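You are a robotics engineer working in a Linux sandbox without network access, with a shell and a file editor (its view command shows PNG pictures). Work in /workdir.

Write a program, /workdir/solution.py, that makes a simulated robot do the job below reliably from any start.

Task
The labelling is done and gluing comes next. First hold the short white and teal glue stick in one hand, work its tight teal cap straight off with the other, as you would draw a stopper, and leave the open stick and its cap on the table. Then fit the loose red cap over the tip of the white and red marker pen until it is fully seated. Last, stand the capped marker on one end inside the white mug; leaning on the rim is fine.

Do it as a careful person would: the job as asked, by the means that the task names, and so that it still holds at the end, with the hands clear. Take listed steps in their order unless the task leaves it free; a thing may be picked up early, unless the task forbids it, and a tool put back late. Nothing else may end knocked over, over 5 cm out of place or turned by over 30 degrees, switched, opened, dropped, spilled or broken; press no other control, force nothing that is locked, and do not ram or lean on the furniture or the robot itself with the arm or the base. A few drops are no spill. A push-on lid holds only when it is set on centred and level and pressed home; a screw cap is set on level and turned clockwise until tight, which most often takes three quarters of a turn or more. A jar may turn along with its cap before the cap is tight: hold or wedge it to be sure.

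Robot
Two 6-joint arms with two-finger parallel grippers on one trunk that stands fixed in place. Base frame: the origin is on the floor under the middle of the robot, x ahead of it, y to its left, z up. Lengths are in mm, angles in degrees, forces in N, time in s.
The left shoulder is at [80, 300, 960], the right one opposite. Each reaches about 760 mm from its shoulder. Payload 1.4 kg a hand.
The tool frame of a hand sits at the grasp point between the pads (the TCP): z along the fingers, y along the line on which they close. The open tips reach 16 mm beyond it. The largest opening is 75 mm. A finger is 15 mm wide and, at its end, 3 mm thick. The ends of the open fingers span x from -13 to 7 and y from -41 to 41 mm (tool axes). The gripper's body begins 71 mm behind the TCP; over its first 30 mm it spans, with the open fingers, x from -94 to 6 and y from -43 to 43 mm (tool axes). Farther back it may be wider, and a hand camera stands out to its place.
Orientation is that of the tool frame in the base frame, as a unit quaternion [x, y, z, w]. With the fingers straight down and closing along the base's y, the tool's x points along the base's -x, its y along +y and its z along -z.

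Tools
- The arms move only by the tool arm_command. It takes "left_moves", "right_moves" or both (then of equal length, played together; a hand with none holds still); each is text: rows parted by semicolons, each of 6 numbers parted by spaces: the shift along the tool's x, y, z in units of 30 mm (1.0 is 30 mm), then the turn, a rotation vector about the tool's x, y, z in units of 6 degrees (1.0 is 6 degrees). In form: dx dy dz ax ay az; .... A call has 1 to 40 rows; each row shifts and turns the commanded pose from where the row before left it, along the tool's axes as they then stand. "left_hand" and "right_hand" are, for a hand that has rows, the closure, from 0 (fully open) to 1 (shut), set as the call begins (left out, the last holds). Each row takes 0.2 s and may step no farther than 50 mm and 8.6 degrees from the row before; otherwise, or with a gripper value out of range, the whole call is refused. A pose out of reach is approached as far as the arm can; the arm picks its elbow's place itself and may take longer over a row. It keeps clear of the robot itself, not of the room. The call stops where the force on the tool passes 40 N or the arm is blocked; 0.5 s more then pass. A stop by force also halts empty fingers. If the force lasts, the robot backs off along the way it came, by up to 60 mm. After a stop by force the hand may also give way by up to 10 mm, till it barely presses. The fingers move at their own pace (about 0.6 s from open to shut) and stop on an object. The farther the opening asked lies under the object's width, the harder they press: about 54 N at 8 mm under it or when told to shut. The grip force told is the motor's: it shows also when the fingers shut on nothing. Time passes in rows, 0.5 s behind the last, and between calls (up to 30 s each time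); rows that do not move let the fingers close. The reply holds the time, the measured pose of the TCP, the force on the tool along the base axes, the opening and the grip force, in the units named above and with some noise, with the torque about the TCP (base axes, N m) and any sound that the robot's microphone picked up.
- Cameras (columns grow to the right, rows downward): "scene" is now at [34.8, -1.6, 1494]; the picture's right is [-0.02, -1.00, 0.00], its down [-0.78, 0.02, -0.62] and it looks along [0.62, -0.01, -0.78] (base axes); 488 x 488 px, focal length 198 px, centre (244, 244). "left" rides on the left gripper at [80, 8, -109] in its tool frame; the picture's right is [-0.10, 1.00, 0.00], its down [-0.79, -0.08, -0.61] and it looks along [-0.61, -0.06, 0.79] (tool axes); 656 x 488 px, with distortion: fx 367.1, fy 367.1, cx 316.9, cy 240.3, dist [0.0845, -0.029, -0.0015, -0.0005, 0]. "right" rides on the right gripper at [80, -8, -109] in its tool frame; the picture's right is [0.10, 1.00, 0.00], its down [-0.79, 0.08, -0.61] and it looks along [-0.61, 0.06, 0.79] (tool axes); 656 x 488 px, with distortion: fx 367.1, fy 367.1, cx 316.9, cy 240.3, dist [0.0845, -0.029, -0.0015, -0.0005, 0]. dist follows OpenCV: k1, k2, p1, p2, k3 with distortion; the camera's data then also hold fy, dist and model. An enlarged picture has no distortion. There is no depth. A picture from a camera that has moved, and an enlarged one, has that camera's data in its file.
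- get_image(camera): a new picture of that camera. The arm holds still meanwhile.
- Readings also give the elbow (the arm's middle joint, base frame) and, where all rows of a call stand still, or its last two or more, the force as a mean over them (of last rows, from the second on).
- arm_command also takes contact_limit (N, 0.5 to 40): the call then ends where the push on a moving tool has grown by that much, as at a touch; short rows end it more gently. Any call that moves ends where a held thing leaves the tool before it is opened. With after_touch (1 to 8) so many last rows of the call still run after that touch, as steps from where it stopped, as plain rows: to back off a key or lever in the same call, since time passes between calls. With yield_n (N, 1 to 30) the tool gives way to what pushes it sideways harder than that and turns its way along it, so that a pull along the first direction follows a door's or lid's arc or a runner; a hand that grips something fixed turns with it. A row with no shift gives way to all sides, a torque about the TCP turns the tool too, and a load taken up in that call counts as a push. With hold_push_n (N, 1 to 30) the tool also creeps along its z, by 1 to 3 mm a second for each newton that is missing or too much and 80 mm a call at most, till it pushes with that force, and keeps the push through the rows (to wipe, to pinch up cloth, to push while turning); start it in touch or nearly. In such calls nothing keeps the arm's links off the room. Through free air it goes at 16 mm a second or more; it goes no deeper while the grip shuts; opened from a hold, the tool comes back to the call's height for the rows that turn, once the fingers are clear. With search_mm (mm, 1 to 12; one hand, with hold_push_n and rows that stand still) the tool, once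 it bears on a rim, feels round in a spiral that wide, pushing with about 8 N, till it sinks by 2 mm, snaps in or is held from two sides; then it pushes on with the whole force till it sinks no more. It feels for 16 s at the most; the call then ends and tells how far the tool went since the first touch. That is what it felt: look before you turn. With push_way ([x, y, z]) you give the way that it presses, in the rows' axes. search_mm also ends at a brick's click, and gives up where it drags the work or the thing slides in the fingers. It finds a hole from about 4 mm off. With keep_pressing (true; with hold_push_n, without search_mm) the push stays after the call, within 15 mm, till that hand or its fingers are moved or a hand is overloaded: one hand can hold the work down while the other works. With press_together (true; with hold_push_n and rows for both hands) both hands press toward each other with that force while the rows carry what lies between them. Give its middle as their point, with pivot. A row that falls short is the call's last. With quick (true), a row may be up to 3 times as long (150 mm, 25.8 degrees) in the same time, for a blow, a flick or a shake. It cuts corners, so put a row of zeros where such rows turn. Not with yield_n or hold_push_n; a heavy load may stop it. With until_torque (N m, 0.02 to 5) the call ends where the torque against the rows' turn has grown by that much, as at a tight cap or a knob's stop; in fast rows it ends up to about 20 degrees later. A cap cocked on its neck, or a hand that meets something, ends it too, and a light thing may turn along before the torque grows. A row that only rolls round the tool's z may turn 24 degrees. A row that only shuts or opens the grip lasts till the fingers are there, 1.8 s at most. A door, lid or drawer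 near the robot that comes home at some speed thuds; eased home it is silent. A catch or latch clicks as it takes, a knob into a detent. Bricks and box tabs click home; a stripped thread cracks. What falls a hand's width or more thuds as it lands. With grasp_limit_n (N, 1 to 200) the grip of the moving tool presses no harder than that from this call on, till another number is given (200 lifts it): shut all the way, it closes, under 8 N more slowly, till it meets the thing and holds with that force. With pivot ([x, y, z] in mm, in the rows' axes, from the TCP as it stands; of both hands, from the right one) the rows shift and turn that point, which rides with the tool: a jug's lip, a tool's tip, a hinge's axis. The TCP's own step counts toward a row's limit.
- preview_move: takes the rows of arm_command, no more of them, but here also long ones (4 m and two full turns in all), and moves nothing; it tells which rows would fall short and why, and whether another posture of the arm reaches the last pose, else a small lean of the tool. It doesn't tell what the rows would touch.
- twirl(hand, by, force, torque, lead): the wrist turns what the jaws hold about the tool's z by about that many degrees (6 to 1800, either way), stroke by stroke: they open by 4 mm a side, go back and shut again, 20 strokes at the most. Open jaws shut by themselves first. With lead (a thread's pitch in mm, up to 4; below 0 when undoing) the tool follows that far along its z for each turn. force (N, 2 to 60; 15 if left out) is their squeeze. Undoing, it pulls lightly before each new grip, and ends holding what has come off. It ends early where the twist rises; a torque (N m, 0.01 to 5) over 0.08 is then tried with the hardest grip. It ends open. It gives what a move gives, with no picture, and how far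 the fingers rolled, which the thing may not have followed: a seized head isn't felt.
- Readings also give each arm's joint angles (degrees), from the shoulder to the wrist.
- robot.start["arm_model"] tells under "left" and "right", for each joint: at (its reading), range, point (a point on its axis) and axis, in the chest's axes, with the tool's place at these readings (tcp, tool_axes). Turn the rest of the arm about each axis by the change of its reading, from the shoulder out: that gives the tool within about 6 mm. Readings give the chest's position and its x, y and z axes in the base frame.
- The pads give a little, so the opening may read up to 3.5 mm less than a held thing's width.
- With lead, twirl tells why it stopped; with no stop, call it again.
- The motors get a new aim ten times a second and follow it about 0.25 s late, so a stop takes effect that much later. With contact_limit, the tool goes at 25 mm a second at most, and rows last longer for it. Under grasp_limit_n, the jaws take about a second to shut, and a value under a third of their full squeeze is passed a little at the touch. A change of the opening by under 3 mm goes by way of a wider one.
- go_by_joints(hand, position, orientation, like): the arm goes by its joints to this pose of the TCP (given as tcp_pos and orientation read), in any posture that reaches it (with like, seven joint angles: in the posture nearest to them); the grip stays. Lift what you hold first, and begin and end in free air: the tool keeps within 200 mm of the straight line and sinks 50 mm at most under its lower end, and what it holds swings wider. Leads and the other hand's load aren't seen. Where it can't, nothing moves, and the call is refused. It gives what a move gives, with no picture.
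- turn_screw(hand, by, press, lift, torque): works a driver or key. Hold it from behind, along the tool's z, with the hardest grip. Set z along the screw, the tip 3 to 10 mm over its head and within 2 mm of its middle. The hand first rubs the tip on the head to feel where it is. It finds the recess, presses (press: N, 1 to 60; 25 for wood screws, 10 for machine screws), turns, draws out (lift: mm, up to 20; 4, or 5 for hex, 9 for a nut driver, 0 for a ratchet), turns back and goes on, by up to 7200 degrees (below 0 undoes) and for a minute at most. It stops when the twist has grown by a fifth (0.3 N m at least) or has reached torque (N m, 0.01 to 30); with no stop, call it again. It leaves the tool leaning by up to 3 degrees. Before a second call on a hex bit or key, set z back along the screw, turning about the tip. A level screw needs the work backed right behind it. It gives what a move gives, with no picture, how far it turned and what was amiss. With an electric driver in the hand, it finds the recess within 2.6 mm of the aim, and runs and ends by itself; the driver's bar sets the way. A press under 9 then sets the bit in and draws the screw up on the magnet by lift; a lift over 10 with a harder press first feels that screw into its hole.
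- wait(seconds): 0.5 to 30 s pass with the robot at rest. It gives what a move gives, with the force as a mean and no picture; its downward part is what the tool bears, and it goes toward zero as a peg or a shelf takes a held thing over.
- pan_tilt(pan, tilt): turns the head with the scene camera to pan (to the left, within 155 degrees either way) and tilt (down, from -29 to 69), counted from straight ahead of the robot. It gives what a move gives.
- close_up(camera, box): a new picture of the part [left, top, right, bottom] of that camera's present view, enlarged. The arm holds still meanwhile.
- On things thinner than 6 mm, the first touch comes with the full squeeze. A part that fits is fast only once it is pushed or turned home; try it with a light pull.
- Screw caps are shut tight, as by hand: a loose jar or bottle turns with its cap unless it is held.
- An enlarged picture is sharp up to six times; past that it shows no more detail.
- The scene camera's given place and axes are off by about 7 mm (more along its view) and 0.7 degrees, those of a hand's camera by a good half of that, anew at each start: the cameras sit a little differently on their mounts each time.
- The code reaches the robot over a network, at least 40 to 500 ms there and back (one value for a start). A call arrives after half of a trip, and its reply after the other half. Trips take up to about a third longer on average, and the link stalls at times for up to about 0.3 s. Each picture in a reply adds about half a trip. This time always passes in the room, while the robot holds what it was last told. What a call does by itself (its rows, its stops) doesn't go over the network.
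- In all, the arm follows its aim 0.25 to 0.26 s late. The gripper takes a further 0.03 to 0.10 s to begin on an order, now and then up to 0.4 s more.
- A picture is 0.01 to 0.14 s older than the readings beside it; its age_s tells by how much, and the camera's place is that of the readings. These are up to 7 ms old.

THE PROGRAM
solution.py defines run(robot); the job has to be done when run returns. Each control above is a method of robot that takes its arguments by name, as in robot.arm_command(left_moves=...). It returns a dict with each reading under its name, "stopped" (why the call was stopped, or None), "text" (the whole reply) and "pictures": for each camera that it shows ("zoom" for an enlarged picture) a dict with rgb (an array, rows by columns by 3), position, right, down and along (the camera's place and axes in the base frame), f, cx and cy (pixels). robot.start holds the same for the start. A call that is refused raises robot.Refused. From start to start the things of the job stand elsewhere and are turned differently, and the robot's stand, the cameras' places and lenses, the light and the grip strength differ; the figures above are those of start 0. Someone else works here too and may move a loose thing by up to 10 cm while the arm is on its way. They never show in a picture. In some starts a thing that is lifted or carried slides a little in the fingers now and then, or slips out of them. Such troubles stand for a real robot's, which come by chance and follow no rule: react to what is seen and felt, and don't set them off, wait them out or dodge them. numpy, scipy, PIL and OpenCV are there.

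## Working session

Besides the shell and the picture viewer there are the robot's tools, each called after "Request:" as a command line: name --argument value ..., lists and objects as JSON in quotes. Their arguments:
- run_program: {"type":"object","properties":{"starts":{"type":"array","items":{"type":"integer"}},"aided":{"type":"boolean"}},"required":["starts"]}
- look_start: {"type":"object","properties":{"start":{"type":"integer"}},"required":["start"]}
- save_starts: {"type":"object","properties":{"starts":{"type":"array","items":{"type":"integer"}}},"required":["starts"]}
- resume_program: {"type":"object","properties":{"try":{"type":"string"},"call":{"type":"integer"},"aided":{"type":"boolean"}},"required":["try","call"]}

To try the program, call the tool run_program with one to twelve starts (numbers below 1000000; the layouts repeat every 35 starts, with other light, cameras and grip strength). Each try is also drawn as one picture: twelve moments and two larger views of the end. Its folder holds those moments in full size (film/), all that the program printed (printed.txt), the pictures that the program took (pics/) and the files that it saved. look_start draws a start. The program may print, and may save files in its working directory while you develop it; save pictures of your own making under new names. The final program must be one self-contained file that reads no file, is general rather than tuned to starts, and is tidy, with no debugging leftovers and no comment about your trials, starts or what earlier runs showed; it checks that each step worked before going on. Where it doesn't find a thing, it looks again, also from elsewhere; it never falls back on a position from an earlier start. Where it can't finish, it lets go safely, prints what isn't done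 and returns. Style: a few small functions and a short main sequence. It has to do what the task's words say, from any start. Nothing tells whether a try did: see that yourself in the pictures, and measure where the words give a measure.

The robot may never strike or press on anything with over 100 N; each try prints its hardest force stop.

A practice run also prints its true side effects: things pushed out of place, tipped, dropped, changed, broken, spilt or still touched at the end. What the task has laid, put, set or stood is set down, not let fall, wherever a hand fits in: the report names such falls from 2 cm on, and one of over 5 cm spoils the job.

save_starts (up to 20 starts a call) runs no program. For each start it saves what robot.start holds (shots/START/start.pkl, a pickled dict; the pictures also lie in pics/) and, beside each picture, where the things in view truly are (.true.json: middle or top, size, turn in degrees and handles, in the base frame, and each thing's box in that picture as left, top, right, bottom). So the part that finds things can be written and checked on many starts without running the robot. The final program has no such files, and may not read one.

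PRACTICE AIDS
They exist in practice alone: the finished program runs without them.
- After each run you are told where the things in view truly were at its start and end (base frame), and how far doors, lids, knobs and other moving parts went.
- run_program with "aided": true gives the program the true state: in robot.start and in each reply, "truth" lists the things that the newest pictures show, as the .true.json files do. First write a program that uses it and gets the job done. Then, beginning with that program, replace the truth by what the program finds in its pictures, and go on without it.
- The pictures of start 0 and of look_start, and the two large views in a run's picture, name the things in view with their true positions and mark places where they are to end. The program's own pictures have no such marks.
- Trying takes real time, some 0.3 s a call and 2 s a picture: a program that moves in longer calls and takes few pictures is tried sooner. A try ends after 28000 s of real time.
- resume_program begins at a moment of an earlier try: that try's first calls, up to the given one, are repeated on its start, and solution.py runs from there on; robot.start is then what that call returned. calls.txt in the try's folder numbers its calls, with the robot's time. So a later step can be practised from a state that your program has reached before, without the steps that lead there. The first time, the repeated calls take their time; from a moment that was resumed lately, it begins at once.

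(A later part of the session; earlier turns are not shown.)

View /workdir/v/m.png

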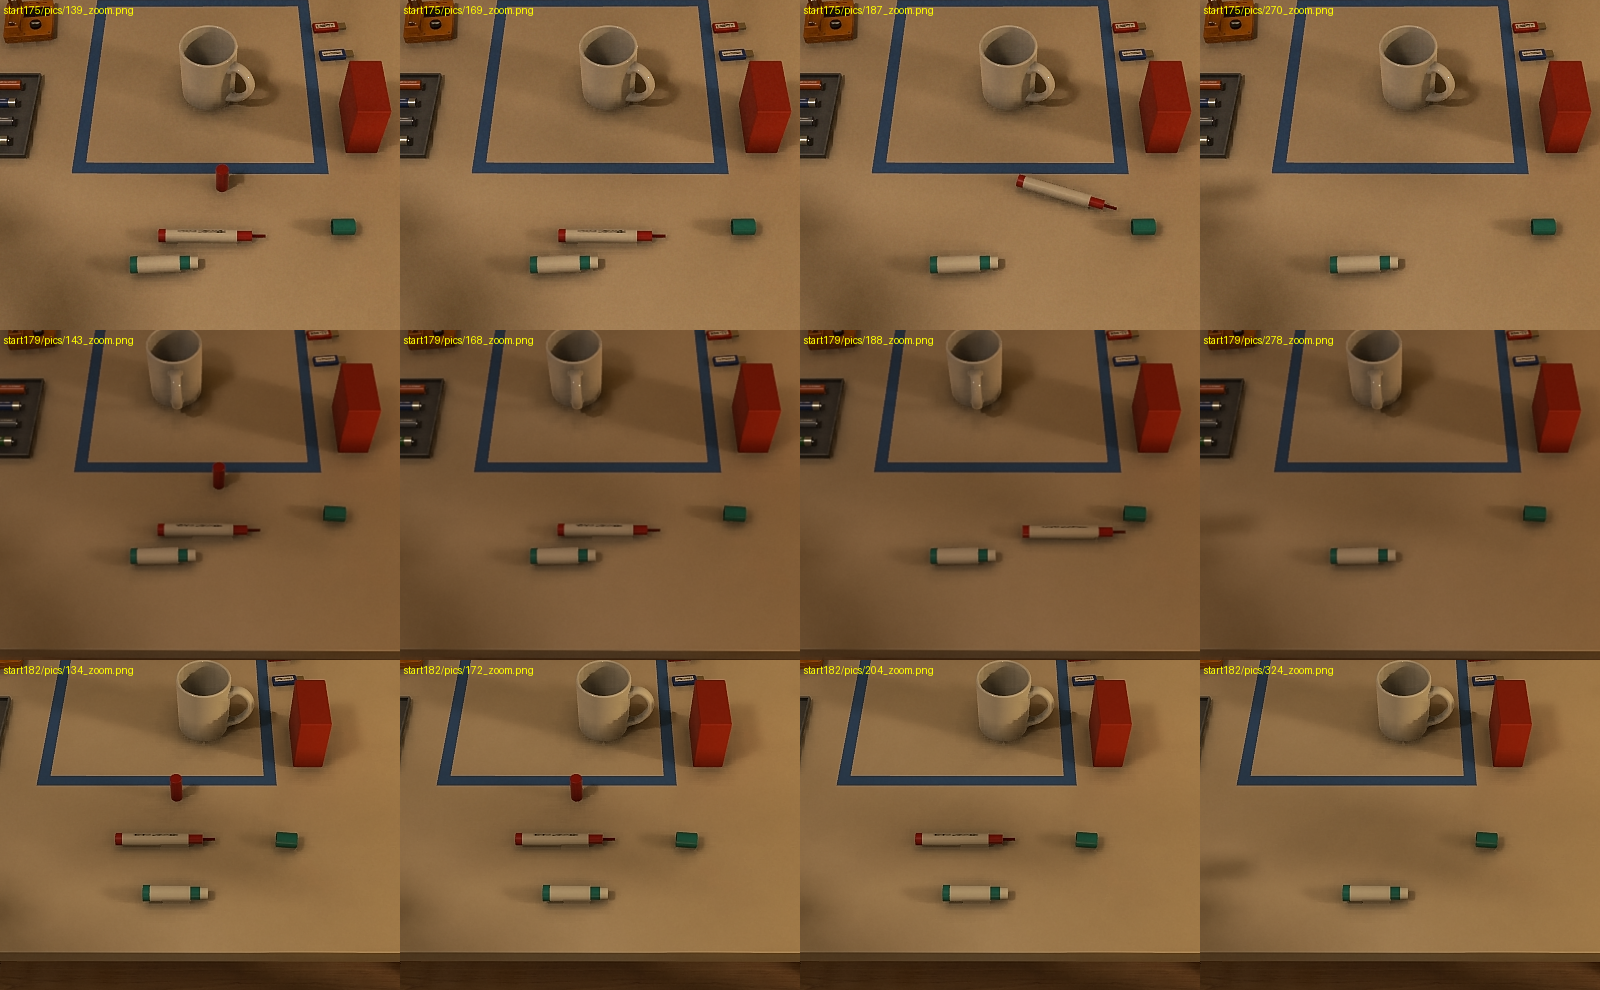

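View /workdir/runs/048_start182/film.png

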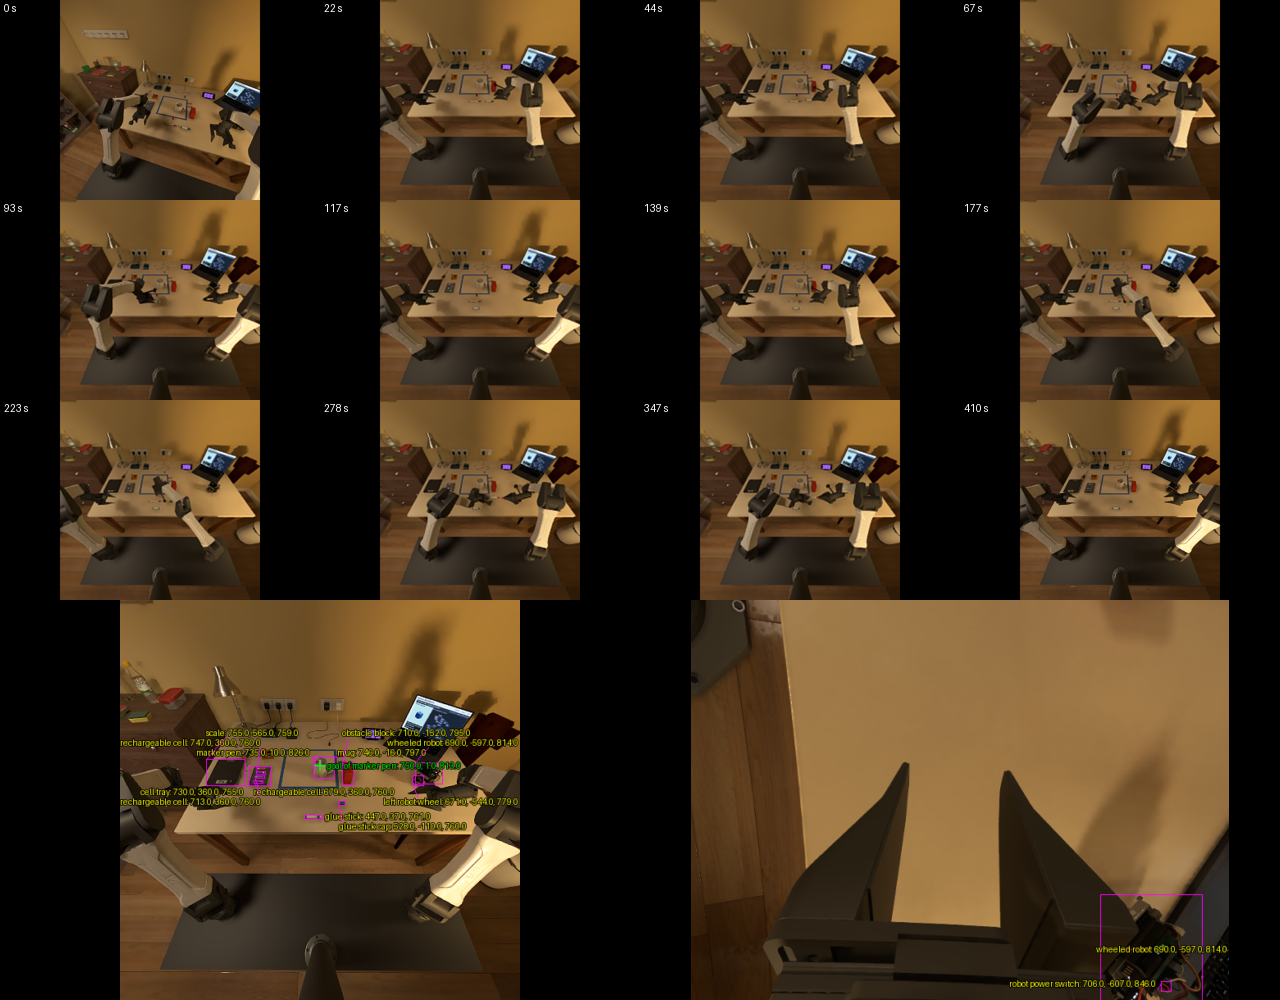

